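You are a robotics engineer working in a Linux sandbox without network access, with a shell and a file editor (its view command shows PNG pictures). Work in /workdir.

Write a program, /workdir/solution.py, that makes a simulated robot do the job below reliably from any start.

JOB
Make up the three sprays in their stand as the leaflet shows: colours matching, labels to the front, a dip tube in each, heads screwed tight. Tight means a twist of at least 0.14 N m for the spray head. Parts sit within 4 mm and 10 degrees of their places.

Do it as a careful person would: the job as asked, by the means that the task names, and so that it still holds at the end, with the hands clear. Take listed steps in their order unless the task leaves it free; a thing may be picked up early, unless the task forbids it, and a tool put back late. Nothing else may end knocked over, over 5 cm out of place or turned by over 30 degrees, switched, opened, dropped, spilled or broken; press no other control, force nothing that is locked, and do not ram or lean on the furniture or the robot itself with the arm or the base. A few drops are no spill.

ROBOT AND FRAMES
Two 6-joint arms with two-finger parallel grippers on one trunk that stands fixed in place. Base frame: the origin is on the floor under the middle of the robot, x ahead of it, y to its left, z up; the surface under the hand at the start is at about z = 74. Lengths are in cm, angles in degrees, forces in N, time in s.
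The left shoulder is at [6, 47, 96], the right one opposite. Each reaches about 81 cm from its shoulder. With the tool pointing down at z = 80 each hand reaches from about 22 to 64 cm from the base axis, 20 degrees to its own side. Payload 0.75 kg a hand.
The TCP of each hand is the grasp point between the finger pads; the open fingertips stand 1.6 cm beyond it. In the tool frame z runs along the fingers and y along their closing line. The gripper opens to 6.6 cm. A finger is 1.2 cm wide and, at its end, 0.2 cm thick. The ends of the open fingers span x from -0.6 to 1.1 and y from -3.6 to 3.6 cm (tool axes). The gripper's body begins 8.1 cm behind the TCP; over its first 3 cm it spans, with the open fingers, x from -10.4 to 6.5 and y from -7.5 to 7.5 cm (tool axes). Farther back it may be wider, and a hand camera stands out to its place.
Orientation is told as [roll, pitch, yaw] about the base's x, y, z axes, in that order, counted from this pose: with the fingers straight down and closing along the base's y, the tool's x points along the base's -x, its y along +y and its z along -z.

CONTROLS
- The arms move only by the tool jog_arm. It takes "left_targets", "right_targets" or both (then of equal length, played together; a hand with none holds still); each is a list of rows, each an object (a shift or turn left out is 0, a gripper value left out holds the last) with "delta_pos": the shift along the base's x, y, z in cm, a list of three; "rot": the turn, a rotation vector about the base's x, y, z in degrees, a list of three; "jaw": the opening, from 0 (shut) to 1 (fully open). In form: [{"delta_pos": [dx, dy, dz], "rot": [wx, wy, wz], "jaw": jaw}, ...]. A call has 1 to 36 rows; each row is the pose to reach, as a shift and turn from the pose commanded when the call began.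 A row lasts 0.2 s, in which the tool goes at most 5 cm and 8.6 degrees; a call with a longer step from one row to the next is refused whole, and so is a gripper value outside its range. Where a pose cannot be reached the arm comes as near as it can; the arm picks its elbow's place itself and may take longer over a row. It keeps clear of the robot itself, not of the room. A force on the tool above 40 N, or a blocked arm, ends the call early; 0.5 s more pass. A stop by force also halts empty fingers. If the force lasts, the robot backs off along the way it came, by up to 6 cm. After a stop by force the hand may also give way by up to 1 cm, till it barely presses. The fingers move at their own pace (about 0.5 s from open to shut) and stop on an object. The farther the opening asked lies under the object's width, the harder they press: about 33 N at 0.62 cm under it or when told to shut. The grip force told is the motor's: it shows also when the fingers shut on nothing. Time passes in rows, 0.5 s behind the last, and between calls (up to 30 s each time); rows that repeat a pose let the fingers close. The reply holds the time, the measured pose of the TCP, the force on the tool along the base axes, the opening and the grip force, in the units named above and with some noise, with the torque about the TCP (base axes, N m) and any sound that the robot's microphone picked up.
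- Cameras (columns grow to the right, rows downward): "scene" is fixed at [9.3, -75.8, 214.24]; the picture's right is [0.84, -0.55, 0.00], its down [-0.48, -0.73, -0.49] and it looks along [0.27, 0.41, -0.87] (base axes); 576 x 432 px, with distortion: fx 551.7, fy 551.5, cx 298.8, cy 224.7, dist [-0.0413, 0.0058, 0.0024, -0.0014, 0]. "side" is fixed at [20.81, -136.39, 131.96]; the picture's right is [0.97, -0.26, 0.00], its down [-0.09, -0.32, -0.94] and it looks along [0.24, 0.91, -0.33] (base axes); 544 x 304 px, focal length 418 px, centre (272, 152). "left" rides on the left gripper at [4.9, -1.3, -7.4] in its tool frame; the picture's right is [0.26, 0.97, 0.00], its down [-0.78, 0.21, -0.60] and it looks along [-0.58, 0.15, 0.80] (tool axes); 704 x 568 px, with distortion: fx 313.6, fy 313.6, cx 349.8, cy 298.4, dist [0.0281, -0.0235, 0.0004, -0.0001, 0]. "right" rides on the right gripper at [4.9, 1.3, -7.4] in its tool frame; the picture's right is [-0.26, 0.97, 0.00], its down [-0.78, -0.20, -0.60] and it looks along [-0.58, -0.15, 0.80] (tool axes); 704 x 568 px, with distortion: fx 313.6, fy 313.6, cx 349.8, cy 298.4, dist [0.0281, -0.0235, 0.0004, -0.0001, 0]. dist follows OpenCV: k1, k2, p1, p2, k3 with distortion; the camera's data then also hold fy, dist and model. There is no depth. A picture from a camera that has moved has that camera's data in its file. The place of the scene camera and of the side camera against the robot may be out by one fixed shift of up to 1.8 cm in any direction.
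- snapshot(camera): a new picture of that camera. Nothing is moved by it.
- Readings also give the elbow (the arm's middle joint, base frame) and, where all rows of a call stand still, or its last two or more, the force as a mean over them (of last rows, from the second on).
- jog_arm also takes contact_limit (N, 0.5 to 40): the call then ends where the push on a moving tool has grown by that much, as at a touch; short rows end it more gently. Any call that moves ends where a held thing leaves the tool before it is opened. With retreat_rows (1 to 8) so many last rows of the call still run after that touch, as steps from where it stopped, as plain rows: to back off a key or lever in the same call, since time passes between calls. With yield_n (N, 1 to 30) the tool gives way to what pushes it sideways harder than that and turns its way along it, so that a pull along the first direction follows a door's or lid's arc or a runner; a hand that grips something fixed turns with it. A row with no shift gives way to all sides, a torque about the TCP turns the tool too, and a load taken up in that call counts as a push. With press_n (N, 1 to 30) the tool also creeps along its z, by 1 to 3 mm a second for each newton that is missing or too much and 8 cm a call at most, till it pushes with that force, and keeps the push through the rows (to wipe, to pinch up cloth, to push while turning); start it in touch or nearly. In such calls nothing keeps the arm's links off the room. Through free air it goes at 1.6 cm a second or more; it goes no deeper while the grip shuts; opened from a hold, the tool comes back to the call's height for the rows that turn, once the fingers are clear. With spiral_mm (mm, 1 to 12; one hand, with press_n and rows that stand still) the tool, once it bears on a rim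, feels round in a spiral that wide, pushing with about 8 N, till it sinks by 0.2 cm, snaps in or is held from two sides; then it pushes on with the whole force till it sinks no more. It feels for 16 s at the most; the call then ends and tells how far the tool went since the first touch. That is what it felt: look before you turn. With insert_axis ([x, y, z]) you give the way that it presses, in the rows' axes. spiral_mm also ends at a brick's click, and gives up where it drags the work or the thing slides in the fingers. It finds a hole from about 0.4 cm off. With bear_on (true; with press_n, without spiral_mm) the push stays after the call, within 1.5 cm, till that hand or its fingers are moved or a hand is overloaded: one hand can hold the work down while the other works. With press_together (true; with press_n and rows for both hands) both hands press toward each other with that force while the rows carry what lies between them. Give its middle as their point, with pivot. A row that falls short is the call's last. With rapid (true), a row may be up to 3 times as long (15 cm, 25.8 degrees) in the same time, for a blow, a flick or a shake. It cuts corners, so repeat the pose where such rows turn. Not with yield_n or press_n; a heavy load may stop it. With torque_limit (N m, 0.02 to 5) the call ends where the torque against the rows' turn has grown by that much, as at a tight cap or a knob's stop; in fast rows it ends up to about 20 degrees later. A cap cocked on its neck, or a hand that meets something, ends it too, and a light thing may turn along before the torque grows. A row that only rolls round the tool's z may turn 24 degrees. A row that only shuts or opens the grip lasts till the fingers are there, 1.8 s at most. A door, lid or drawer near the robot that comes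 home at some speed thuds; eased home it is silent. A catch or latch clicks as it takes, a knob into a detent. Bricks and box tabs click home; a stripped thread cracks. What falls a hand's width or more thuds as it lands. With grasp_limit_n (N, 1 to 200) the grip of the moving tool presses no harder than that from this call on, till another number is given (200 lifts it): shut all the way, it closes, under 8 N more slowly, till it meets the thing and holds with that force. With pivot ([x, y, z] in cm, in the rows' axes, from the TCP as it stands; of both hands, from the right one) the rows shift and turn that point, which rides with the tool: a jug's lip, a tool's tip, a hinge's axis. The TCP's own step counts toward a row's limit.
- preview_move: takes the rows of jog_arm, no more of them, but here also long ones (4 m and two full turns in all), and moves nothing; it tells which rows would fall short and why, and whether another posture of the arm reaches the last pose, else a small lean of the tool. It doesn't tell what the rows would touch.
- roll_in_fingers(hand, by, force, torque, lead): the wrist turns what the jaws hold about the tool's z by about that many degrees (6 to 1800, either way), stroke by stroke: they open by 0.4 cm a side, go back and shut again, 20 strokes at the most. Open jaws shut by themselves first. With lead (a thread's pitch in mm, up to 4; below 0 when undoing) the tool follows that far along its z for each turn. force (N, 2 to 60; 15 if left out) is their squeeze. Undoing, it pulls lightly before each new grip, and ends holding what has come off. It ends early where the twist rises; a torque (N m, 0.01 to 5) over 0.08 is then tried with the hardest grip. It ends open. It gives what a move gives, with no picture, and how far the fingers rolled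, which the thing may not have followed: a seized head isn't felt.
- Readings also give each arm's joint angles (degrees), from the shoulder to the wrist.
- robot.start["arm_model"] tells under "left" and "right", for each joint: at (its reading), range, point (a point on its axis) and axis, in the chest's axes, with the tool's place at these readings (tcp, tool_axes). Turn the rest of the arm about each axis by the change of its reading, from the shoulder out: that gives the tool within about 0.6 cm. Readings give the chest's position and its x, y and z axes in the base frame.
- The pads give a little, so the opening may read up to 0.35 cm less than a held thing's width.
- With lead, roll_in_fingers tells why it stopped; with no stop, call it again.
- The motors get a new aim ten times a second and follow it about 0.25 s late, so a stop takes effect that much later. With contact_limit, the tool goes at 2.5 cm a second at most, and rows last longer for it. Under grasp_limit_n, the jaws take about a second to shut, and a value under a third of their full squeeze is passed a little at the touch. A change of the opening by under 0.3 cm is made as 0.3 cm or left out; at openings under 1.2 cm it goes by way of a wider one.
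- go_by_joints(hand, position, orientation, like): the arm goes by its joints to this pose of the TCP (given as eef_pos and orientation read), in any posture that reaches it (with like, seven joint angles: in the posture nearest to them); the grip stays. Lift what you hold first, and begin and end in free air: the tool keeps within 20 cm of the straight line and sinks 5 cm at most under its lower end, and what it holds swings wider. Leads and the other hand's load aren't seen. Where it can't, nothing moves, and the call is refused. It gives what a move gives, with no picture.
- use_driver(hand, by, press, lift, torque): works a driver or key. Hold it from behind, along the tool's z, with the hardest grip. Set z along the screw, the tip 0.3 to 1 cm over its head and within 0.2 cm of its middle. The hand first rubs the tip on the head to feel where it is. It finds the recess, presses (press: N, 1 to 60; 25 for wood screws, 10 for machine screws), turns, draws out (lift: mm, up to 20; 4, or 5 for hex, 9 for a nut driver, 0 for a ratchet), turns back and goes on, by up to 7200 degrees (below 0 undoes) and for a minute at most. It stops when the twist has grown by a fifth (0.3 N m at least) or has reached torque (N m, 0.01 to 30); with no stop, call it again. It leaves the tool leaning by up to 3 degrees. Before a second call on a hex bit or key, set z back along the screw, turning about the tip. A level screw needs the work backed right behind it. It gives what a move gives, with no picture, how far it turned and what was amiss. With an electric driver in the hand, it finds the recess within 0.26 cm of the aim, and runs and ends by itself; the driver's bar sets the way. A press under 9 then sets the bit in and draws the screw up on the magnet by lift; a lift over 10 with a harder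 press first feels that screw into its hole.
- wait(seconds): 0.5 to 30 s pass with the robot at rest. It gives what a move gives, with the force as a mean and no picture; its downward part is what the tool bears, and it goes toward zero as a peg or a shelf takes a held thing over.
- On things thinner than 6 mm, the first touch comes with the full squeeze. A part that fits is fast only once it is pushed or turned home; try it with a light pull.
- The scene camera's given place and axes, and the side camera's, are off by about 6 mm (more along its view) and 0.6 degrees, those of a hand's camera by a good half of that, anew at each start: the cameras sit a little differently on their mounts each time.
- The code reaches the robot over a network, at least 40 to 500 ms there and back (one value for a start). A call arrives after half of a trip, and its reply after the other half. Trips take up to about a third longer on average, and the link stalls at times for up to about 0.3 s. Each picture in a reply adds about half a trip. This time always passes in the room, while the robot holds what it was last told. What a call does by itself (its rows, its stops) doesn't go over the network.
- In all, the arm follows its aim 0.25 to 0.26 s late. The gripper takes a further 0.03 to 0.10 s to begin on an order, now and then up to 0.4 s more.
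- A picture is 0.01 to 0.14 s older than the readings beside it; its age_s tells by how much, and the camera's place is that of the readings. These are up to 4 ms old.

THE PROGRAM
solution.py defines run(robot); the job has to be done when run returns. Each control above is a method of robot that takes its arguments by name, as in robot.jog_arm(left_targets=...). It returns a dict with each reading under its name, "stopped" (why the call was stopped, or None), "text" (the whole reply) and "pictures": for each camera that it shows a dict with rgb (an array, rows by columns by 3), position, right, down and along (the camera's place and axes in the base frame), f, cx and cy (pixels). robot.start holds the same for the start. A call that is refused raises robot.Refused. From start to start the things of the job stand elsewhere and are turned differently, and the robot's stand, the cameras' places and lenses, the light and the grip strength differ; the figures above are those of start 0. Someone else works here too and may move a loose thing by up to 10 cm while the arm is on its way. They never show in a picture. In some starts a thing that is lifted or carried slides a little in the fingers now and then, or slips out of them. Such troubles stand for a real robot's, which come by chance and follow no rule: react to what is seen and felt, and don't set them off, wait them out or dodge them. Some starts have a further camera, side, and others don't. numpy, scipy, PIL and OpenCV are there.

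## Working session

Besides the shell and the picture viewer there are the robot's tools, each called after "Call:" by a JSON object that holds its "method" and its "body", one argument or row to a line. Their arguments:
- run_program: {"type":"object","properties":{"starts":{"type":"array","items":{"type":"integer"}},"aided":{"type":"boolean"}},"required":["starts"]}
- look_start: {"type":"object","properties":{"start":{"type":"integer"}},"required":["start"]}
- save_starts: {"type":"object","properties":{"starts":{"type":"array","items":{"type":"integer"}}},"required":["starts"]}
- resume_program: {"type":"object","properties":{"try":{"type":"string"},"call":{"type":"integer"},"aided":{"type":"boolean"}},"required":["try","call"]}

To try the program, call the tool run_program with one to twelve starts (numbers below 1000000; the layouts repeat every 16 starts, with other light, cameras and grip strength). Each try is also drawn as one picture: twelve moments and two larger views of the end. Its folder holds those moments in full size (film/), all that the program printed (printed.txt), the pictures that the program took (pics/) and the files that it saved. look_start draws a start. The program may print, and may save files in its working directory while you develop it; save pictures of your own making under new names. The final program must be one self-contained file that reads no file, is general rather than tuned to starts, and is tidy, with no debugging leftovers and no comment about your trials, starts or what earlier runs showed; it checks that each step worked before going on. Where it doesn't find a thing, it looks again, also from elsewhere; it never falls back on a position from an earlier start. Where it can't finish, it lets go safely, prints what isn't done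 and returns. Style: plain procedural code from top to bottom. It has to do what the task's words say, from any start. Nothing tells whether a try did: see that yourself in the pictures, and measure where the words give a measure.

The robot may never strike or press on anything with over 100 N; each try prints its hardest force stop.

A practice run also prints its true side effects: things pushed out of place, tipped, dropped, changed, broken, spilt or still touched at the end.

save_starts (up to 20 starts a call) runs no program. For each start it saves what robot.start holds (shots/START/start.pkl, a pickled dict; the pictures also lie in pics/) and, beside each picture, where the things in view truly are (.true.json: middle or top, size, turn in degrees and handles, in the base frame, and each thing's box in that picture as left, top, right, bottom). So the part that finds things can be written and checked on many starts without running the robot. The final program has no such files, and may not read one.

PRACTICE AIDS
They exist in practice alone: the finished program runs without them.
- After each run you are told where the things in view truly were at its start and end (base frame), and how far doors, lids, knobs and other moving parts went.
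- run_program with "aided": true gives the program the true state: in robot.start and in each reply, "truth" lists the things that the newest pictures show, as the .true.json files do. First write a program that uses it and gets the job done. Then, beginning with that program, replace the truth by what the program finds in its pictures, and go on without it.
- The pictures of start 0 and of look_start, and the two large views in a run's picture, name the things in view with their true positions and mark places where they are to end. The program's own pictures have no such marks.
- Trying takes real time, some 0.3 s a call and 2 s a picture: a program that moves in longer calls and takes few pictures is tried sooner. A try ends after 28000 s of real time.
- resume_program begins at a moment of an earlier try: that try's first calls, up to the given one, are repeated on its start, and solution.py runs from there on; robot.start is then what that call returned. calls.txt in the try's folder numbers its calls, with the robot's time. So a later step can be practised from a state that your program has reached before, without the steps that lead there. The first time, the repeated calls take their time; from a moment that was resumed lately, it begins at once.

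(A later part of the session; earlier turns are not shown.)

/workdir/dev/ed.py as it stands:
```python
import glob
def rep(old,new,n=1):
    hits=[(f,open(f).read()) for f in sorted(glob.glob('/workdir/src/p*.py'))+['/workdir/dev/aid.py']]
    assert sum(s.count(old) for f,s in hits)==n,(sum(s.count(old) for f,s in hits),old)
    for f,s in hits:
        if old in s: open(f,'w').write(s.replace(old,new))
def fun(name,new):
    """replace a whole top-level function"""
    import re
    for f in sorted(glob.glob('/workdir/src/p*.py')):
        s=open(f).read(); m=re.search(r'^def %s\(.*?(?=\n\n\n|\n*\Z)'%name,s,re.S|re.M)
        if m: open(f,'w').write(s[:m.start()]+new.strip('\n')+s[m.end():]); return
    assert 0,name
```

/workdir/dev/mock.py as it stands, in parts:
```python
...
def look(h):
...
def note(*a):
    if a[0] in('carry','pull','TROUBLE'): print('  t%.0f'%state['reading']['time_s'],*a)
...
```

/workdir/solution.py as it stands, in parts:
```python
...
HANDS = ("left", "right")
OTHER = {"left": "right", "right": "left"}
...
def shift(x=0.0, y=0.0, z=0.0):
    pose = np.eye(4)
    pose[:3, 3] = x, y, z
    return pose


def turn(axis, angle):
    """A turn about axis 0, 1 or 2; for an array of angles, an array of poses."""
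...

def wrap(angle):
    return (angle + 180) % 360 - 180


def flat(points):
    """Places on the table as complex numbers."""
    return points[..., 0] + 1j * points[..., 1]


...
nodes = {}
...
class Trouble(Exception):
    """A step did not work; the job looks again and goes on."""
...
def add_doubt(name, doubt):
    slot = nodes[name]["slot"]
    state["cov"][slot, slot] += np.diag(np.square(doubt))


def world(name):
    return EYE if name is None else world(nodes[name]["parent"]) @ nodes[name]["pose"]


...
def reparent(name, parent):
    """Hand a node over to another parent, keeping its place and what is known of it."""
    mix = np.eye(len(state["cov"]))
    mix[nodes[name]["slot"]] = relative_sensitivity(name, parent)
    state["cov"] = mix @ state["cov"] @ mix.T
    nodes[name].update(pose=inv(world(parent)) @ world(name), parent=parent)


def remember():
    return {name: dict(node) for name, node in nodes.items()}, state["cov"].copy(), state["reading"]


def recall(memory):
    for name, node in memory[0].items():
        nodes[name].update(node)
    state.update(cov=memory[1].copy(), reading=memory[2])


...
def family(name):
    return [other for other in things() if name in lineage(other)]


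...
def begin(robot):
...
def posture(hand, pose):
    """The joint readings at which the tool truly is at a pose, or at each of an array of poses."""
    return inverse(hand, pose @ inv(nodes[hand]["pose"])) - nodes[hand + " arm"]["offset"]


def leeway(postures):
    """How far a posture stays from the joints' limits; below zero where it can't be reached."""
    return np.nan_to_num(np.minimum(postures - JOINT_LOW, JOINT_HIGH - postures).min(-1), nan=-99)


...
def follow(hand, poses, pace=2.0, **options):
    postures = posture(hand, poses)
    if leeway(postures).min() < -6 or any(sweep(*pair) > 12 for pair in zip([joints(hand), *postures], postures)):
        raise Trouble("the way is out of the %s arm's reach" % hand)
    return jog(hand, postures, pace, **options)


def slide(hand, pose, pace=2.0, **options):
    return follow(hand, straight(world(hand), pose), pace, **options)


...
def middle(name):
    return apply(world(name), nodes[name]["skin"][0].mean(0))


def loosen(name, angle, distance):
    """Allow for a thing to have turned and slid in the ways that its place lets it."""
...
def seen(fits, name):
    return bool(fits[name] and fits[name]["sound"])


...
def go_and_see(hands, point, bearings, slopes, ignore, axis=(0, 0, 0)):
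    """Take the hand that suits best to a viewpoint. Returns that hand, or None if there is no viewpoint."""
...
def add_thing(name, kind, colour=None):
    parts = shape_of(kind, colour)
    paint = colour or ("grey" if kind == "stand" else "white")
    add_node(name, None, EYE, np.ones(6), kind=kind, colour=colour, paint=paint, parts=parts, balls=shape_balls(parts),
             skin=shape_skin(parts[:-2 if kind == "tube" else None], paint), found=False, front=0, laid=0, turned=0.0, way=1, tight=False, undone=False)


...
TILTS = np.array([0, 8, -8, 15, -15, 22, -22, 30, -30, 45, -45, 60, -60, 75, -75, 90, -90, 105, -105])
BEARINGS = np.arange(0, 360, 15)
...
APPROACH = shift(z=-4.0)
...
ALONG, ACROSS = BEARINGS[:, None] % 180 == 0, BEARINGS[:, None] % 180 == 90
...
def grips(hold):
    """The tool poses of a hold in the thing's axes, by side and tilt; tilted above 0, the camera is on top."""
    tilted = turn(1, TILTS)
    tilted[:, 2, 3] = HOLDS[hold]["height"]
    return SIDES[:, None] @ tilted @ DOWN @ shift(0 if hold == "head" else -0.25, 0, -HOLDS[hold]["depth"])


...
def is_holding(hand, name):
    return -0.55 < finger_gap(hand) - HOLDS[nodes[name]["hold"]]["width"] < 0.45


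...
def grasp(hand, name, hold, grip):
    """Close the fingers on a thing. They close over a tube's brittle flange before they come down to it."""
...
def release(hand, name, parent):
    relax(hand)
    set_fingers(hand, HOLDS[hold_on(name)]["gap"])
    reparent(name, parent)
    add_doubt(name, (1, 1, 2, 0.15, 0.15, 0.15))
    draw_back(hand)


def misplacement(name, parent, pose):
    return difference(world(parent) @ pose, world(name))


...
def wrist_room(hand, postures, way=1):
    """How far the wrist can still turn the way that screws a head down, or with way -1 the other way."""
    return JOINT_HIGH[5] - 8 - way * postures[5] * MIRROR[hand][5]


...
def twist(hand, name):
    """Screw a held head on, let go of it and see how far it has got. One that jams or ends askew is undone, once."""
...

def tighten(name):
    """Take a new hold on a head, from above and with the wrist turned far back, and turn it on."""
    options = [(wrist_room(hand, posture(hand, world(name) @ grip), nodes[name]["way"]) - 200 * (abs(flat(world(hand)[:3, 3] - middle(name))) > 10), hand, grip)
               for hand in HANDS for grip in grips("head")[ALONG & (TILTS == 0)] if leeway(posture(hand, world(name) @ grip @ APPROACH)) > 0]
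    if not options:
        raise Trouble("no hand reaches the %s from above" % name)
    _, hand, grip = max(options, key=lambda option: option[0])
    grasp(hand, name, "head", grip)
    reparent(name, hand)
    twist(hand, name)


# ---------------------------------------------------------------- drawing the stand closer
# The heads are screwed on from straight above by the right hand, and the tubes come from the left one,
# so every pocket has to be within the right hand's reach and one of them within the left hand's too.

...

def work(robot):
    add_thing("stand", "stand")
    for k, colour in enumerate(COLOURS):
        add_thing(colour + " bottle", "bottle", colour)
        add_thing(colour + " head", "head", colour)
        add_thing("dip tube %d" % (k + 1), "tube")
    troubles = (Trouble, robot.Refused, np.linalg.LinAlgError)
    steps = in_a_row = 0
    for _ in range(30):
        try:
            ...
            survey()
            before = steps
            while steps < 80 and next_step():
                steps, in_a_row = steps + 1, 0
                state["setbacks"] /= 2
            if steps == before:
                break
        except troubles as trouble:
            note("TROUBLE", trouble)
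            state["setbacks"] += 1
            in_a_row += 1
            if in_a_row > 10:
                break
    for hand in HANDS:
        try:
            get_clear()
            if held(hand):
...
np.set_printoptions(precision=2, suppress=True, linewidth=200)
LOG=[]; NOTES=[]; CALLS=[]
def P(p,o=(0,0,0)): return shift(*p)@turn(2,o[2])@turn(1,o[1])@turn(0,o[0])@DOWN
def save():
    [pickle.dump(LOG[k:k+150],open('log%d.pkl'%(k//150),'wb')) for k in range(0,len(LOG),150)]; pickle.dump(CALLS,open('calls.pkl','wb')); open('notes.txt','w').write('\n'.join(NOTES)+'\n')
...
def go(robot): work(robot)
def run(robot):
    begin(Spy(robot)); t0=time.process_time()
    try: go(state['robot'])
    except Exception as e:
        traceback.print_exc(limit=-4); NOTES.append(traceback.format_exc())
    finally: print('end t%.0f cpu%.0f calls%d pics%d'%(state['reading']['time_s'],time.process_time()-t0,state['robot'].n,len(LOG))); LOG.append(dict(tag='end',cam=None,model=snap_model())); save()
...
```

```bash
cd /workdir && cat > /tmp/e2.py <<'E'
exec(open('/workdir/dev/ed.py').read())
fun('unthread','''
def is_lifted(bottle, observer):
    """Whether a look from the side shows a bottle to hang above the floor of its pocket."""
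    if not go_and_see([observer], middle(bottle) + (0, 0, 3), BEARINGS, (10, 20, 30), family(bottle)):
        return False
    memory, before = remember(), nodes[bottle]["pose"][2, 3]
    add_doubt(bottle, (0.5, 0.5, 3, 0.1, 0.1, 1.5))
    lifted = seen(look(observer), bottle) and nodes[bottle]["pose"][2, 3] > before + 0.7
    recall(memory)
    return lifted


def unthread(hand, name):
    """Turn a held head out of the thread that it has caught, and see that its bottle stays behind."""
    bottle, seat, axis = nodes[name]["colour"] + " bottle", world(hand), shift(*world(name)[:3, 3])
    poses = [shift(z=0.4 + share) @ axis @ turn(2, share * UNTHREAD) @ inv(axis) @ seat for share in np.linspace(0, 1, 11)]
    stop = follow(hand, np.array(poses), 0.5)
    loosen(bottle, 8, 0)
    if stop or not is_holding(hand, name) or is_lifted(bottle, OTHER[hand]):
        slide(hand, shift(z=(seat - world(hand))[2, 3]) @ world(hand), 1, touch=True)
        release(hand, name, bottle)
        raise Trouble("the %s did not come off its bottle" % name)
''')
E
python3 /tmp/e2.py && cat > dev/final.py <<'E'
"""src -> tidy solution.py without development aids"""
import glob,ast,re
s=''.join(open(f).read() for f in sorted(glob.glob('/workdir/src/p*.py')))
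s=s.replace('note("TROUBLE", trouble)','print("Trouble:", trouble)')
L=s.split('\n'); drop=set()
isnote=lambda n:isinstance(n,ast.Expr) and isinstance(n.value,ast.Call) and getattr(n.value.func,'id','')=='note'
for n in ast.walk(ast.parse(s)):
    if isnote(n): drop|=set(range(n.lineno-1,n.end_lineno))
    if isinstance(n,ast.FunctionDef) and n.name=='misplacement': drop|=set(range(n.lineno-1,n.end_lineno+2))
s='\n'.join(l for k,l in enumerate(L) if k not in drop)
s,k=re.subn(r',\n +"count": len\(hits\), "marks": marks, "hits": hits}  # DEV','}',s); assert k==1
assert s.count('def work(robot):\n')==1
s=s.replace('def work(robot):\n','def run(robot):\n    begin(robot)\n')
s=re.sub(r'\n{4,}','\n\n\n',s).rstrip('\n')+'\n'
assert 'note(' not in s and 'DEV' not in s and 'truth' not in s
ast.parse(s); open('/workdir/solution.py','w').write(s); print(len(s.split('\n')),'lines')
E
python3 dev/final.py; python3 -m pyflakes solution.py; python3 - <<'E'
import ast,re,collections
s=open('/workdir/solution.py').read()
T=ast.parse(s)
names=[n.name for n in T.body if isinstance(n,ast.FunctionDef)]+[t.id for n in T.body if isinstance(n,ast.Assign) for x in n.targets for t in ast.walk(x) if isinstance(t,ast.Name)]
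use=collections.Counter(n.id for n in ast.walk(T) if isinstance(n,ast.Name) and isinstance(n.ctx,ast.Load))
print('unused',[n for n in names if not use[n]]); print('dups',[n for n,c in collections.Counter(names).items() if c>1])
import builtins
for f in [n for n in T.body if isinstance(n,ast.FunctionDef)]:
    st={n.id for n in ast.walk(f) if isinstance(n,ast.Name) and isinstance(n.ctx,ast.Store)}|{a.arg for n in ast.walk(f) if isinstance(n,ast.arguments) for a in n.args+([n.vararg] if n.vararg else [])+([n.kwarg] if n.kwarg else [])}
    ld={n.id for n in ast.walk(f) if isinstance(n,ast.Name) and isinstance(n.ctx,ast.Load)}
    inner={n.name for n in ast.walk(f) if isinstance(n,(ast.FunctionDef,ast.ExceptHandler))}
    if st-ld-{'_'}: print(f.name,'unused local',st-ld-{'_'})
    und=ld-st-set(names)-inner-set(dir(builtins))-{'np','cv2','math','heapq','itertools','inv','norm','ndimage','block_diag','eigvalsh','ConvexHull','cdist'}
    if und: print(f.name,'undefined',und)
print(max(map(len,s.split('\n'))), sum(len(l)>150 for l in s.split('\n')))
E
python3 dev/mock.py 0 3 2>&1 | grep -v carry
```

```text
2014 lines
unused ['wrap', 'run']
dups []
lathe undefined {'count'}
follow undefined {'Trouble'}
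settle undefined {'Trouble'}
travel undefined {'Trouble'}
draw_back undefined {'Trouble'}
aim undefined {'Trouble'}
grasp undefined {'Trouble'}
unthread undefined {'Trouble'}
pick undefined {'Trouble'}
lower undefined {'Trouble'}
place undefined {'Trouble'}
carry undefined {'Trouble'}
twist undefined {'Trouble'}
tighten undefined {'Trouble'}
pull undefined {'Trouble'}
read_front undefined {'Trouble'}
next_step undefined {'Trouble'}
put_down undefined {'Trouble'}
run undefined {'Trouble'}
160 2
== layout 0 stand [ 45.27 -13.24] -89 over 6.7
  t33 pull right 0 7 [ 45.27 -13.24] to [ 38.95 -11.53] yaw -58 cost 5.3 left 0.0 tilt 22
  done t738 looks 156 cpu 21 over 0.0
== layout 3 stand [50.47 -2.94] -87 over 17.0
  t35 pull right 1 11 [50.47 -2.94] to [ 33.15 -12.94] yaw -87 cost 10.3 left 0.0 tilt 30
  done t815 looks 169 cpu 27 over 0.0
python3.13: No module named pyflakes
```

```bash
cd /workdir && cat > /tmp/e3.py <<'E'
exec(open('/workdir/dev/ed.py').read())
rep('''def wrap(angle):
    return (angle + 180) % 360 - 180


''','')
rep('''LOG=[]; NOTES=[]; CALLS=[]
''','''LOG=[]; NOTES=[]; CALLS=[]
def wrap(angle): return (angle + 180) % 360 - 180
''')
E
python3 /tmp/e3.py && python3 dev/final.py && awk 'length>148{print FILENAME": "FNR": "length}' solution.py && tail -45 solution.py
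```

```text
2010 lines
solution.py: 1062: 152
solution.py: 1686: 160
        if head not in things() or not head_is_set(head) or not nodes[head]["tight"]:
            faults.append("the %s is not screwed tight" % head)
        elif head_error(head) > 10:
            faults.append("the %s is turned from its place" % head)
    return faults


def run(robot):
    begin(robot)
    add_thing("stand", "stand")
    for k, colour in enumerate(COLOURS):
        add_thing(colour + " bottle", "bottle", colour)
        add_thing(colour + " head", "head", colour)
        add_thing("dip tube %d" % (k + 1), "tube")
    troubles = (Trouble, robot.Refused, np.linalg.LinAlgError)
    steps = in_a_row = 0
    for _ in range(30):
        try:
            get_clear()
            # A grip with which nothing works is given up.
            if in_a_row in (4, 7) and in_hand():
                put_down(in_hand()[0])
            survey()
            before = steps
            while steps < 80 and next_step():
                steps, in_a_row = steps + 1, 0
                state["setbacks"] /= 2
            if steps == before:
                break
        except troubles as trouble:
            print("Trouble:", trouble)
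            state["setbacks"] += 1
            in_a_row += 1
            if in_a_row > 10:
                break
    for hand in HANDS:
        try:
            get_clear()
            if held(hand):
                put_down(held(hand))
            park(hand)
        except troubles as trouble:
            print("Trouble:", trouble)
    faults = not_done()
    print("Not done: " + "; ".join(faults) + "." if faults else "The three sprays are made up.")
```

```bash
cd /workdir && cat > /tmp/e4.py <<'E'
exec(open('/workdir/dev/ed.py').read())
rep('''paint), found=False, front=0, laid=0, turned=0.0, way=1, tight=False, undone=False)''','''paint),
             found=False, front=0, laid=0, turned=0.0, way=1, tight=False, undone=False)''')
fun('tighten','''
def tighten(name):
    """Take a new hold on a head, from above and with the wrist turned far back, and turn it on."""
    options = []
    for hand, grip in itertools.product(HANDS, grips("head")[ALONG & (TILTS == 0)]):
        if leeway(posture(hand, world(name) @ grip @ APPROACH)) > 0:
            elsewhere = abs(flat(world(hand)[:3, 3] - middle(name))) > 10
            options.append((wrist_room(hand, posture(hand, world(name) @ grip), nodes[name]["way"]) - 200 * elsewhere, hand, grip))
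    if not options:
        raise Trouble("no hand reaches the %s from above" % name)
    _, hand, grip = max(options, key=lambda option: option[0])
    grasp(hand, name, "head", grip)
    reparent(name, hand)
    twist(hand, name)
''')
E
python3 /tmp/e4.py && python3 dev/final.py && python3 dev/mock.py 1 2>&1 | grep -v carry; cp solution.py final_a.py
```

```text
2014 lines
== layout 1 stand [51.2  -7.48] -96 over 15.2
  t34 pull right 1 9 [51.2  -7.48] to [35.2  -7.48] yaw -96 cost 13.5 left 0.0 tilt 22
  t56 pull right 1 4 [35.2  -7.48] to [ 30.96 -11.72] yaw -96 cost 4.5 left 0.0 tilt 0
  done t762 looks 157 cpu 19 over 0.0
```

Call:
{"method": "run_program", "body": {
  "starts": [149,150,151,152,153,154,155,156,157,158,159,160],
  "aided": false
}}

```text
start 149: the program ran to its end; ended at 1198 s after 773 calls; force stops 0; side effects: none; picture: runs/026_start149/film.png
truly, at the start (base frame, cm): spray stand middle [48.7, -3.9, 76.1], turned -82.0 degrees; refill bottle middle [27.2, 19.2, 75.9], turned -90.0 degrees; dip tube middle [47.2, 33.9, 82.0], turned 100.0 degrees; refill bottle middle [40.4, 36.4, 81.9], turned 161.0 degrees; dip tube middle [48.6, 26.5, 82.0], turned 100.0 degrees; refill bottle middle [42.9, 24.2, 81.9], turned -176.0 degrees; dip tube middle [50.1, 19.4, 82.0], turned 100.0 degrees; spray head middle [50.0, -45.4, 79.7], turned -3.0 degrees; spray head middle [50.9, -30.2, 79.7], turned -3.0 degrees; spray head middle [52.4, -37.9, 79.7], turned -3.0 degrees; bottle and tube board middle [43.3, 25.6, 77.0], turned -80.0 degrees
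truly, at the end (base frame, cm): spray stand middle [35.2, -10.5, 76.1], turned -87.0 degrees; refill bottle middle [34.7, 0.7, 82.3], turned -93.0 degrees; refill bottle middle [35.2, -10.5, 82.3], turned -93.0 degrees; refill bottle middle [35.8, -21.7, 82.3], turned -93.0 degrees; dip tube middle [35.7, -21.6, 83.4], turned 72.0 degrees; spray head middle [34.7, 1.6, 91.3], turned -88.0 degrees; spray head middle [35.2, -9.6, 91.3], turned -88.0 degrees; spray head middle [35.8, -20.8, 91.3], turned -90.0 degrees; bottle and tube board middle [43.3, 25.6, 77.0], turned -80.0 degrees; spray head board middle [52.3, -37.9, 75.7], turned -93.0 degrees
The three sprays are made up.

start 150: the program ran to its end; ended at 1190 s after 761 calls; force stops 0; side effects: none; picture: runs/026_start150/film.png
truly, at the start (base frame, cm): spray stand middle [44.3, -8.1, 76.1], turned -94.0 degrees; refill bottle middle [38.9, 3.8, 76.3], turned 169.0 degrees; dip tube middle [47.1, 30.7, 82.0], turned 88.0 degrees; refill bottle middle [41.0, 30.8, 81.9], turned 31.0 degrees; dip tube middle [46.8, 23.2, 82.0], turned 88.0 degrees; refill bottle middle [37.6, 23.7, 81.9], turned 3.0 degrees; dip tube middle [46.7, 15.9, 82.0], turned 88.0 degrees; spray head middle [29.8, -53.7, 79.7], turned -21.0 degrees; spray head middle [35.2, -39.5, 79.7], turned -21.0 degrees; spray head middle [34.4, -47.3, 79.7], turned -21.0 degrees; bottle and tube board middle [41.4, 23.5, 77.0], turned -92.0 degrees
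truly, at the end (base frame, cm): spray stand middle [31.1, -10.8, 76.1], turned -101.0 degrees; refill bottle middle [33.2, 0.2, 82.3], turned -106.0 degrees; dip tube middle [33.2, 0.2, 83.4], turned -97.0 degrees; refill bottle middle [31.1, -10.7, 82.3], turned -106.0 degrees; dip tube middle [31.2, -10.7, 83.4], turned -49.0 degrees; refill bottle middle [29.0, -21.7, 82.3], turned -106.0 degrees; dip tube middle [29.0, -21.7, 83.4], turned 48.0 degrees; spray head middle [33.4, 1.0, 91.3], turned -103.0 degrees; spray head middle [31.3, -9.9, 91.3], turned -103.0 degrees; spray head middle [29.2, -20.9, 91.3], turned -105.0 degrees; spray head board middle [34.2, -47.2, 75.7], turned -111.0 degrees; bottle and tube board middle [41.4, 23.5, 77.0], turned -92.0 degrees
The three sprays are made up.

start 151: the program ran to its end; ended at 1051 s after 739 calls; force stops 0; side effects: none; picture: runs/026_start151/film.png
truly, at the start (base frame, cm): spray stand middle [40.3, -12.7, 76.1], turned -89.0 degrees; refill bottle middle [32.1, 8.6, 81.9], turned 53.0 degrees; dip tube middle [43.3, 24.3, 82.0], turned 91.0 degrees; refill bottle middle [34.2, 24.5, 81.9], turned 161.0 degrees; dip tube middle [43.4, 16.8, 82.0], turned 91.0 degrees; refill bottle middle [34.3, 16.8, 81.9], turned 6.0 degrees; dip tube middle [43.8, 9.6, 82.0], turned 91.0 degrees; spray head middle [35.4, -58.2, 79.7], turned -10.0 degrees; spray head middle [38.1, -43.3, 79.7], turned -10.0 degrees; spray head middle [38.8, -51.1, 79.7], turned -10.0 degrees; bottle and tube board middle [38.1, 16.8, 77.0], turned -89.0 degrees
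truly, at the end (base frame, cm): spray stand middle [32.4, -12.9, 76.1], turned -90.0 degrees; refill bottle middle [32.4, -1.7, 82.3], turned -96.0 degrees; dip tube middle [32.4, -1.7, 83.4], turned -21.0 degrees; refill bottle middle [32.4, -12.9, 82.3], turned -95.0 degrees; dip tube middle [32.4, -12.9, 83.4], turned 70.0 degrees; refill bottle middle [32.4, -24.1, 82.3], turned -96.0 degrees; dip tube middle [32.4, -24.1, 83.4], turned 122.0 degrees; spray head middle [32.4, -0.8, 91.3], turned -91.0 degrees; spray head middle [32.4, -12.0, 91.3], turned -90.0 degrees; spray head middle [32.3, -23.2, 91.3], turned -89.0 degrees; spray head board middle [38.6, -51.1, 75.7], turned -100.0 degrees; spray leaflet middle [61.8, -37.3, 87.3], turned -89.0 degrees
The three sprays are made up.

start 152: the program ran to its end; ended at 1248 s after 703 calls; force stops 0; side effects: none; picture: runs/026_start152/film.png
truly, at the start (base frame, cm): spray stand middle [51.4, -4.4, 76.1], turned -82.0 degrees; refill bottle middle [45.4, 18.7, 81.9], turned 12.0 degrees; dip tube middle [51.4, 33.4, 82.0], turned 96.0 degrees; refill bottle middle [38.5, 34.8, 81.9], turned -2.0 degrees; dip tube middle [52.2, 25.9, 82.0], turned 96.0 degrees; refill bottle middle [46.5, 31.5, 81.9], turned -68.0 degrees; dip tube middle [53.3, 18.8, 82.0], turned 96.0 degrees; spray head middle [41.9, -43.6, 79.7], turned -16.0 degrees; spray head middle [46.1, -29.0, 79.7], turned -16.0 degrees; spray head middle [45.9, -36.9, 79.7], turned -16.0 degrees; bottle and tube board middle [46.8, 25.5, 77.0], turned -84.0 degrees; spray head board middle [45.8, -36.9, 75.7], turned -106.0 degrees
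truly, at the end (base frame, cm): spray stand middle [41.2, -9.4, 76.1], turned -46.0 degrees; refill bottle middle [33.5, -1.4, 82.3], turned -52.0 degrees; dip tube middle [33.6, -1.4, 83.4], turned -23.0 degrees; refill bottle middle [41.2, -9.4, 82.3], turned -52.0 degrees; dip tube middle [41.3, -9.4, 83.4], turned -63.0 degrees; refill bottle middle [49.1, -17.5, 82.3], turned -52.0 degrees; dip tube middle [49.1, -17.6, 83.4], turned -34.0 degrees; spray head middle [32.9, -0.7, 91.3], turned -52.0 degrees; spray head middle [40.6, -8.8, 91.3], turned -48.0 degrees; spray head middle [48.5, -16.9, 91.3], turned -48.0 degrees; spray head board middle [45.8, -36.9, 75.7], turned -106.0 degrees; bottle and tube board middle [46.8, 25.5, 77.0], turned -84.0 degrees
The three sprays are made up.

start 153: the program ran to its end; ended at 1595 s after 976 calls; force stops 0; side effects: none; picture: runs/026_start153/film.png
truly, at the start (base frame, cm): spray stand middle [43.2, -25.0, 76.1], turned 151.0 degrees; refill bottle middle [41.0, 1.8, 81.9], turned 25.0 degrees; dip tube middle [53.8, 16.3, 82.0], turned 85.0 degrees; refill bottle middle [44.8, 30.6, 75.9], turned -8.0 degrees; dip tube middle [53.1, 8.8, 82.0], turned 85.0 degrees; refill bottle middle [31.0, -0.9, 75.9], turned -88.0 degrees; dip tube middle [52.8, 1.6, 82.0], turned 85.0 degrees; spray head middle [37.7, -58.5, 79.7], turned 21.0 degrees; spray head middle [32.2, -44.3, 79.7], turned 21.0 degrees; spray head middle [36.9, -50.7, 79.7], turned 21.0 degrees; spray head board middle [36.7, -50.7, 75.7], turned -69.0 degrees
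truly, at the end (base frame, cm): spray stand middle [40.2, -11.0, 76.1], turned 121.0 degrees; refill bottle middle [46.0, -20.5, 82.3], turned 116.0 degrees; dip tube middle [40.1, -10.9, 83.4], turned -55.0 degrees; refill bottle middle [40.2, -11.0, 82.3], turned 116.0 degrees; dip tube middle [46.0, -20.6, 83.4], turned -63.0 degrees; refill bottle middle [34.4, -1.5, 82.3], turned 115.0 degrees; dip tube middle [34.5, -1.4, 83.4], turned -4.0 degrees; spray head middle [46.5, -21.3, 91.3], turned 124.0 degrees; spray head middle [40.7, -11.7, 91.3], turned 123.0 degrees; spray head middle [34.8, -2.2, 91.3], turned 116.0 degrees; spray head board middle [36.7, -50.7, 75.7], turned -69.0 degrees
The three sprays are made up.

start 154: the program ran to its end; ended at 1208 s after 844 calls; force stops 0; side effects: none; picture: runs/026_start154/film.png
truly, at the start (base frame, cm): spray stand middle [49.5, -0.4, 76.1], turned -84.0 degrees; refill bottle middle [28.8, 13.5, 75.9], turned -74.0 degrees; dip tube middle [48.2, 38.4, 82.0], turned 95.0 degrees; refill bottle middle [39.4, 41.5, 81.9], turned 119.0 degrees; dip tube middle [48.8, 30.9, 82.0], turned 95.0 degrees; refill bottle middle [44.2, 32.2, 81.9], turned 93.0 degrees; dip tube middle [49.6, 23.7, 82.0], turned 95.0 degrees; spray head middle [45.0, -43.1, 79.7], turned 26.0 degrees; spray head middle [38.4, -29.4, 79.7], turned 26.0 degrees; spray head middle [43.5, -35.4, 79.7], turned 26.0 degrees; bottle and tube board middle [43.5, 30.7, 77.0], turned -85.0 degrees; spray head board middle [43.4, -35.5, 75.7], turned -64.0 degrees
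truly, at the end (base frame, cm): spray stand middle [41.3, -8.8, 76.1], turned -44.0 degrees; refill bottle middle [33.3, -0.9, 82.3], turned -50.0 degrees; dip tube middle [33.2, -0.9, 83.4], turned -27.0 degrees; refill bottle middle [41.4, -8.8, 82.3], turned -50.0 degrees; dip tube middle [41.3, -8.8, 83.4], turned -23.0 degrees; refill bottle middle [49.3, -16.6, 82.3], turned -50.0 degrees; dip tube middle [49.3, -16.7, 83.4], turned 80.0 degrees; spray head middle [32.7, -0.3, 91.3], turned -47.0 degrees; spray head middle [40.8, -8.2, 91.3], turned -46.0 degrees; spray head middle [48.7, -16.0, 91.3], turned -45.0 degrees; spray head board middle [43.3, -35.5, 75.7], turned -64.0 degrees; bottle and tube board middle [43.4, 30.7, 77.0], turned -85.0 degrees
The three sprays are made up.

start 155: the program ran to its end; ended at 1463 s after 765 calls; force stops 0; side effects: none; picture: runs/026_start155/film.png
truly, at the start (base frame, cm): spray stand middle [45.7, -6.4, 76.1], turned 38.0 degrees; refill bottle middle [34.1, 15.3, 81.9], turned -40.0 degrees; dip tube middle [40.4, 30.5, 82.0], turned 93.0 degrees; refill bottle middle [29.0, 32.4, 81.9], turned 128.0 degrees; dip tube middle [40.8, 23.0, 82.0], turned 93.0 degrees; refill bottle middle [31.6, 22.7, 81.9], turned 8.0 degrees; dip tube middle [41.4, 15.8, 82.0], turned 93.0 degrees; spray head middle [39.0, -43.2, 79.7], turned -21.0 degrees; spray head middle [44.4, -29.0, 79.7], turned -21.0 degrees; spray head middle [43.5, -36.8, 79.7], turned -21.0 degrees; bottle and tube board middle [35.4, 22.9, 77.0], turned -87.0 degrees; spray head board middle [43.4, -36.8, 75.7], turned -111.0 degrees
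truly, at the end (base frame, cm): spray stand middle [30.0, -14.1, 76.1], turned 81.0 degrees; refill bottle middle [28.2, -25.1, 82.3], turned 75.0 degrees; dip tube middle [31.9, -3.1, 83.4], turned 109.0 degrees; refill bottle middle [30.0, -14.0, 82.3], turned 75.0 degrees; dip tube middle [30.1, -14.0, 83.4], turned -99.0 degrees; refill bottle middle [31.8, -3.1, 82.3], turned 75.0 degrees; dip tube middle [28.2, -25.1, 83.4], turned -96.0 degrees; spray head middle [28.0, -26.0, 91.3], turned 77.0 degrees; spray head middle [29.8, -14.8, 91.3], turned 75.0 degrees; spray head middle [31.7, -3.9, 91.3], turned 81.0 degrees; spray head board middle [43.4, -36.8, 75.7], turned -111.0 degrees; bottle and tube board middle [35.4, 22.9, 77.0], turned -87.0 degrees
The three sprays are made up.

start 156: the program ran to its end; ended at 1194 s after 791 calls; force stops 0; side effects: none; picture: runs/026_start156/film.png
truly, at the start (base frame, cm): spray stand middle [47.4, -6.4, 76.1], turned -94.0 degrees; refill bottle middle [47.0, 16.2, 81.9], turned -116.0 degrees; dip tube middle [53.6, 32.1, 82.0], turned 86.0 degrees; refill bottle middle [40.7, 33.4, 81.9], turned 2.0 degrees; dip tube middle [53.0, 24.6, 82.0], turned 86.0 degrees; refill bottle middle [43.9, 25.3, 81.9], turned 1.0 degrees; dip tube middle [52.8, 17.3, 82.0], turned 86.0 degrees; spray head middle [36.4, -46.1, 79.7], turned -8.0 degrees; spray head middle [38.5, -31.1, 79.7], turned -8.0 degrees; spray head middle [39.4, -38.9, 79.7], turned -8.0 degrees; spray head board middle [39.3, -38.9, 75.7], turned -98.0 degrees
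truly, at the end (base frame, cm): spray stand middle [40.5, -9.4, 76.1], turned -49.0 degrees; refill bottle middle [33.1, -0.9, 82.3], turned -55.0 degrees; dip tube middle [33.2, -1.0, 83.4], turned 77.0 degrees; refill bottle middle [40.4, -9.4, 82.3], turned -55.0 degrees; dip tube middle [40.5, -9.4, 83.4], turned 83.0 degrees; refill bottle middle [47.9, -18.0, 82.3], turned -55.0 degrees; dip tube middle [47.9, -18.0, 83.4], turned 34.0 degrees; spray head middle [32.6, -0.3, 91.3], turned -53.0 degrees; spray head middle [39.9, -8.7, 91.3], turned -51.0 degrees; spray head middle [47.3, -17.3, 91.3], turned -53.0 degrees; spray head board middle [39.2, -39.1, 75.7], turned -98.0 degrees; bottle and tube board middle [47.7, 25.1, 77.0], turned -94.0 degrees
Trouble: the stand is not where it was
Trouble: no clear way for the left hand
Trouble: no hand can bring the dip tube 2 to its place
Trouble: no hand can bring the dip tube 2 to its place
The three sprays are made up.

start 157: the program ran to its end; ended at 1088 s after 672 calls; force stops 0; side effects: none; picture: runs/026_start157/film.png
truly, at the start (base frame, cm): spray stand middle [42.4, -6.0, 76.1], turned -94.0 degrees; refill bottle middle [35.2, 15.4, 81.9], turned -95.0 degrees; dip tube middle [47.1, 31.2, 82.0], turned 86.0 degrees; refill bottle middle [40.0, 34.9, 81.9], turned 140.0 degrees; dip tube middle [46.6, 23.7, 82.0], turned 86.0 degrees; refill bottle middle [37.4, 24.5, 81.9], turned 1.0 degrees; dip tube middle [46.3, 16.5, 82.0], turned 86.0 degrees; spray head middle [37.8, -47.1, 79.7], turned 17.0 degrees; spray head middle [33.5, -32.5, 79.7], turned 17.0 degrees; spray head middle [37.6, -39.2, 79.7], turned 17.0 degrees; bottle and tube board middle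 [41.2, 24.2, 77.0], turned -94.0 degrees; spray head board middle [37.4, -39.2, 75.7], turned -73.0 degrees
truly, at the end (base frame, cm): spray stand middle [28.6, -8.8, 76.1], turned -99.0 degrees; refill bottle middle [30.3, 2.4, 82.3], turned -103.0 degrees; dip tube middle [30.3, 2.3, 83.4], turned -106.0 degrees; refill bottle middle [28.6, -8.8, 82.3], turned -104.0 degrees; dip tube middle [28.5, -8.8, 83.4], turned -17.0 degrees; refill bottle middle [26.9, -19.8, 82.3], turned -104.0 degrees; dip tube middle [27.0, -19.8, 83.4], turned 70.0 degrees; spray head middle [30.4, 3.2, 91.3], turned -98.0 degrees; spray head middle [28.7, -8.0, 91.3], turned -100.0 degrees; spray head middle [27.1, -18.9, 91.3], turned -102.0 degrees; spray head board middle [37.4, -39.2, 75.7], turned -73.0 degrees; bottle and tube board middle [41.2, 24.2, 77.0], turned -94.0 degrees; spray leaflet middle [65.1, -44.3, 87.3], turned -100.0 degrees
The three sprays are made up.

start 158: the program ran to its end; ended at 1068 s after 746 calls; force stops 0; side effects: none; picture: runs/026_start158/film.png
truly, at the start (base frame, cm): spray stand middle [45.7, -2.3, 76.1], turned 14.0 degrees; refill bottle middle [35.3, 19.7, 81.9], turned -13.0 degrees; dip tube middle [42.7, 35.7, 82.0], turned 97.0 degrees; refill bottle middle [31.1, 38.4, 81.9], turned -157.0 degrees; dip tube middle [43.6, 28.3, 82.0], turned 97.0 degrees; refill bottle middle [33.1, 31.0, 81.9], turned 98.0 degrees; dip tube middle [44.7, 21.1, 82.0], turned 97.0 degrees; spray head middle [39.6, -39.1, 79.7], turned 18.0 degrees; spray head middle [34.9, -24.6, 79.7], turned 18.0 degrees; spray head middle [39.2, -31.2, 79.7], turned 18.0 degrees; bottle and tube board middle [38.2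, 27.8, 77.0], turned -83.0 degrees; spray head board middle [39.0, -31.3, 75.7], turned -72.0 degrees
truly, at the end (base frame, cm): spray stand middle [36.7, -8.5, 76.1], turned -33.0 degrees; refill bottle middle [27.3, -2.3, 82.3], turned -39.0 degrees; refill bottle middle [36.7, -8.5, 82.3], turned -39.0 degrees; dip tube middle [36.8, -8.5, 83.4], turned 68.0 degrees; refill bottle middle [46.1, -14.7, 82.3], turned -39.0 degrees; dip tube middle [46.1, -14.7, 83.4], turned -131.0 degrees; spray head middle [26.6, -1.8, 91.3], turned -36.0 degrees; spray head middle [36.0, -7.9, 91.3], turned -38.0 degrees; spray head middle [45.4, -14.2, 91.3], turned -35.0 degrees; spray head board middle [39.0, -31.3, 75.7], turned -72.0 degrees; bottle and tube board middle [38.2, 27.8, 77.0], turned -83.0 degrees
Trouble: the blue head is not to be seen
The three sprays are made up.

start 159: the program ran to its end; ended at 1169 s after 652 calls; force stops 0; side effects: none; picture: runs/026_start159/film.png
truly, at the start (base frame, cm): spray stand middle [42.5, -7.4, 76.1], turned -97.0 degrees; refill bottle middle [33.2, 13.5, 81.9], turned -127.0 degrees; dip tube middle [47.3, 30.1, 82.0], turned 83.0 degrees; refill bottle middle [41.2, 33.0, 81.9], turned 173.0 degrees; dip tube middle [46.4, 22.7, 82.0], turned 83.0 degrees; refill bottle middle [39.3, 23.7, 81.9], turned -59.0 degrees; dip tube middle [45.8, 15.5, 82.0], turned 83.0 degrees; spray head middle [32.6, -51.6, 79.7], turned -9.0 degrees; spray head middle [35.0, -36.6, 79.7], turned -9.0 degrees; spray head middle [35.8, -44.4, 79.7], turned -9.0 degrees; bottle and tube board middle [41.1, 23.4, 77.0], turned -97.0 degrees
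truly, at the end (base frame, cm): spray stand middle [29.1, -9.7, 76.1], turned -104.0 degrees; refill bottle middle [31.8, 1.1, 82.3], turned -110.0 degrees; dip tube middle [31.7, 1.1, 83.4], turned -92.0 degrees; refill bottle middle [29.1, -9.6, 82.3], turned -110.0 degrees; dip tube middle [29.2, -9.7, 83.4], turned -63.0 degrees; refill bottle middle [26.4, -20.6, 82.3], turned -110.0 degrees; dip tube middle [26.4, -20.6, 83.4], turned 57.0 degrees; spray head middle [32.0, 2.0, 91.3], turned -106.0 degrees; spray head middle [29.4, -8.8, 91.3], turned -108.0 degrees; spray head middle [26.7, -19.8, 91.3], turned -109.0 degrees; spray head board middle [35.6, -44.4, 75.7], turned -99.0 degrees; spray leaflet middle [62.2, -39.3, 87.3], turned -106.0 degrees; bottle and tube board middle [41.1, 23.4, 77.0], turned -97.0 degrees
The three sprays are made up.

start 160: the program ran to its end; ended at 1195 s after 713 calls; force stops 0; side effects: none; picture: runs/026_start160/film.png
truly, at the start (base frame, cm): spray stand middle [45.6, -13.0, 76.1], turned -88.0 degrees; refill bottle middle [40.7, 10.7, 81.9], turned 176.0 degrees; dip tube middle [45.9, 26.6, 82.0], turned 92.0 degrees; refill bottle middle [39.0, 29.7, 81.9], turned -164.0 degrees; dip tube middle [46.2, 19.1, 82.0], turned 92.0 degrees; refill bottle middle [37.0, 18.9, 81.9], turned 7.0 degrees; dip tube middle [46.7, 11.9, 82.0], turned 92.0 degrees; spray head middle [33.7, -51.6, 79.7], turned -34.0 degrees; spray head middle [42.1, -39.0, 79.7], turned -34.0 degrees; spray head middle [39.6, -46.4, 79.7], turned -34.0 degrees; bottle and tube board middle [40.8, 19.1, 77.0], turned -88.0 degrees; spray head board middle [39.5, -46.3, 75.7], turned -124.0 degrees
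truly, at the end (base frame, cm): spray stand middle [38.4, -11.8, 76.1], turned -61.0 degrees; refill bottle middle [32.9, -2.0, 82.3], turned -67.0 degrees; dip tube middle [33.0, -1.9, 83.4], turned -72.0 degrees; refill bottle middle [38.4, -11.8, 82.3], turned -67.0 degrees; dip tube middle [38.4, -11.9, 83.4], turned 152.0 degrees; refill bottle middle [43.8, -21.6, 82.3], turned -67.0 degrees; dip tube middle [43.8, -21.5, 83.4], turned 153.0 degrees; spray head middle [32.6, -1.2, 91.3], turned -63.0 degrees; spray head middle [37.9, -11.1, 91.3], turned -58.0 degrees; spray head middle [43.4, -20.8, 91.3], turned -64.0 degrees; spray head board middle [39.4, -46.3, 75.7], turned -124.0 degrees; bottle and tube board middle [40.8, 19.1, 77.0], turned -88.0 degrees
The three sprays are made up.
```

View /workdir/runs/026_start149/film.png

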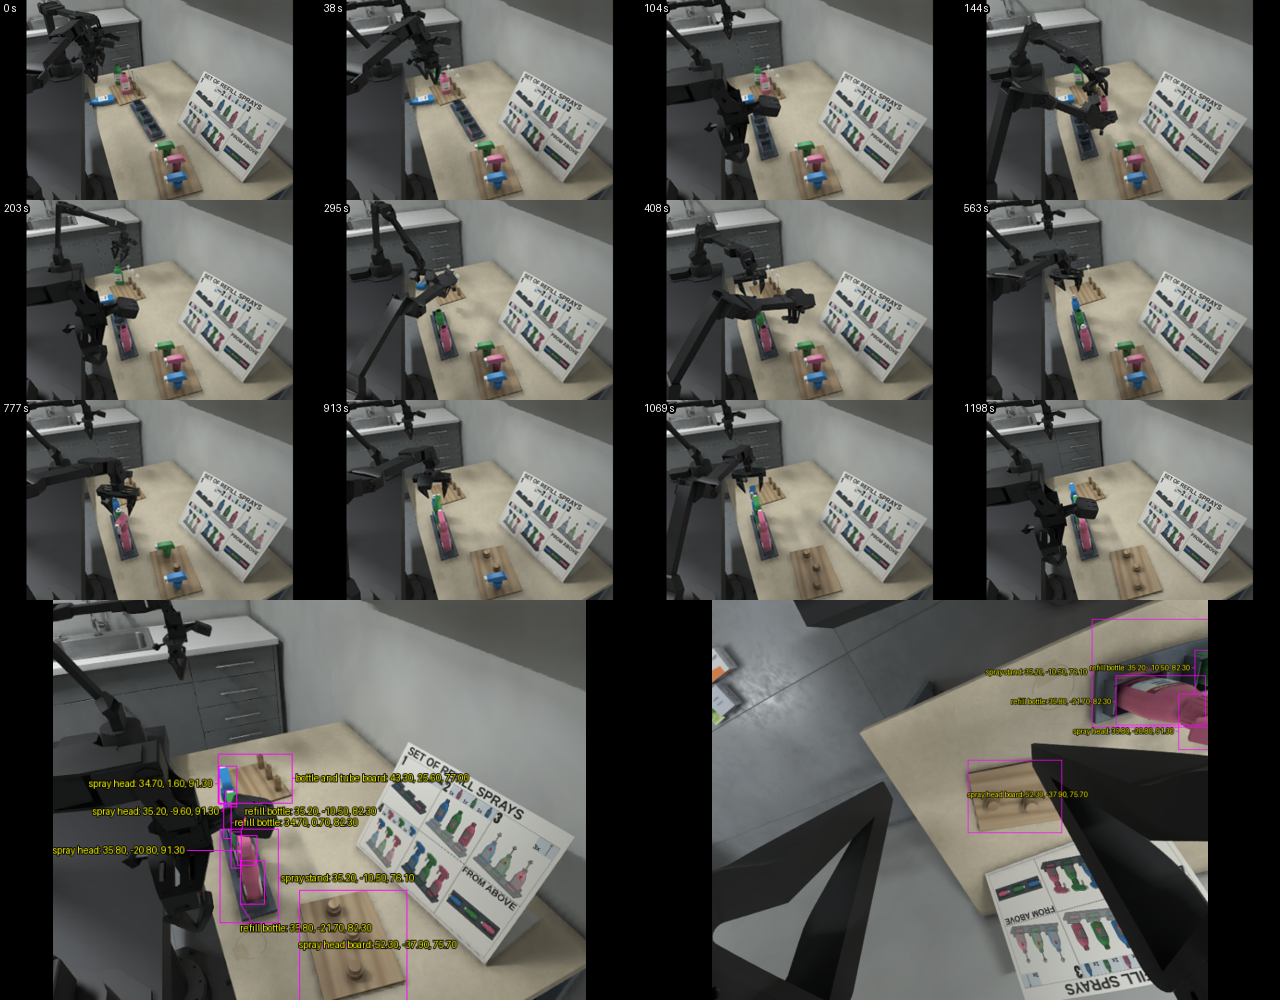

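```bash
cd /workdir; ls runs/026_start149 runs/026_start149/film; ls runs/026_start149/pics | wc -l; ls runs/026_start149/pics | tail -5; tail -22 runs/026_start149/calls.txt | cut -c1-250
```

```text
runs/026_start149:
calls.txt
film
film.png
pics
printed.txt
solution.py

runs/026_start149/film:
00_0s.png
01_38s.png
02_104s.png
03_144s.png
04_203s.png
05_295s.png
06_408s.png
07_563s.png
08_777s.png
09_913s.png
10_1069s.png
11_1198s.png
402
819_right.png
823_right.json
823_right.png
826_right.json
826_right.png
752 1167.7 s jog_arm
753 1168.9 s wait
754 1169.1 s snapshot
755 1171.8 s jog_arm
756 1173.0 s wait
757 1173.1 s snapshot
758 1176.0 s jog_arm
759 1179.5 s jog_arm
760 1180.6 s wait
761 1180.8 s snapshot
762 1183.9 s jog_arm
763 1185.1 s wait
764 1185.3 s snapshot
765 1187.0 s jog_arm
766 1188.2 s wait
767 1188.4 s snapshot
768 1190.3 s jog_arm
769 1191.5 s wait
770 1191.7 s snapshot
771 1194.3 s wait
772 1195.5 s wait
773 1198.1 s jog_arm
```

```bash
cd /workdir && cat > dev/lefts.py <<'E'
"""the left hand's last pictures (it watches the heads go on)"""
import sys,glob,cv2,numpy as np
rows=[]
for r in sys.argv[1:]:
    F=sorted(glob.glob('/workdir/runs/%s/pics/*_left.png'%r),key=lambda f:int(f.split('/')[-1].split('_')[0]))
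    N=[int(f.split('/')[-1].split('_')[0]) for f in F]
    G=[f for f,n,m in zip(F,N,N[1:]+[9999]) if m-n>30]
    rows.append(np.hstack([cv2.putText(cv2.resize(cv2.imread(f),(480,387)),r[9:]+' '+f.split('/')[-1],(5,20),0,.6,(0,255,255),2) for f in G[-4:]]))
cv2.imwrite('/workdir/m.png',np.vstack(rows))
E
python3 dev/lefts.py 026_start149 026_start158
```

```text
(no output)
```

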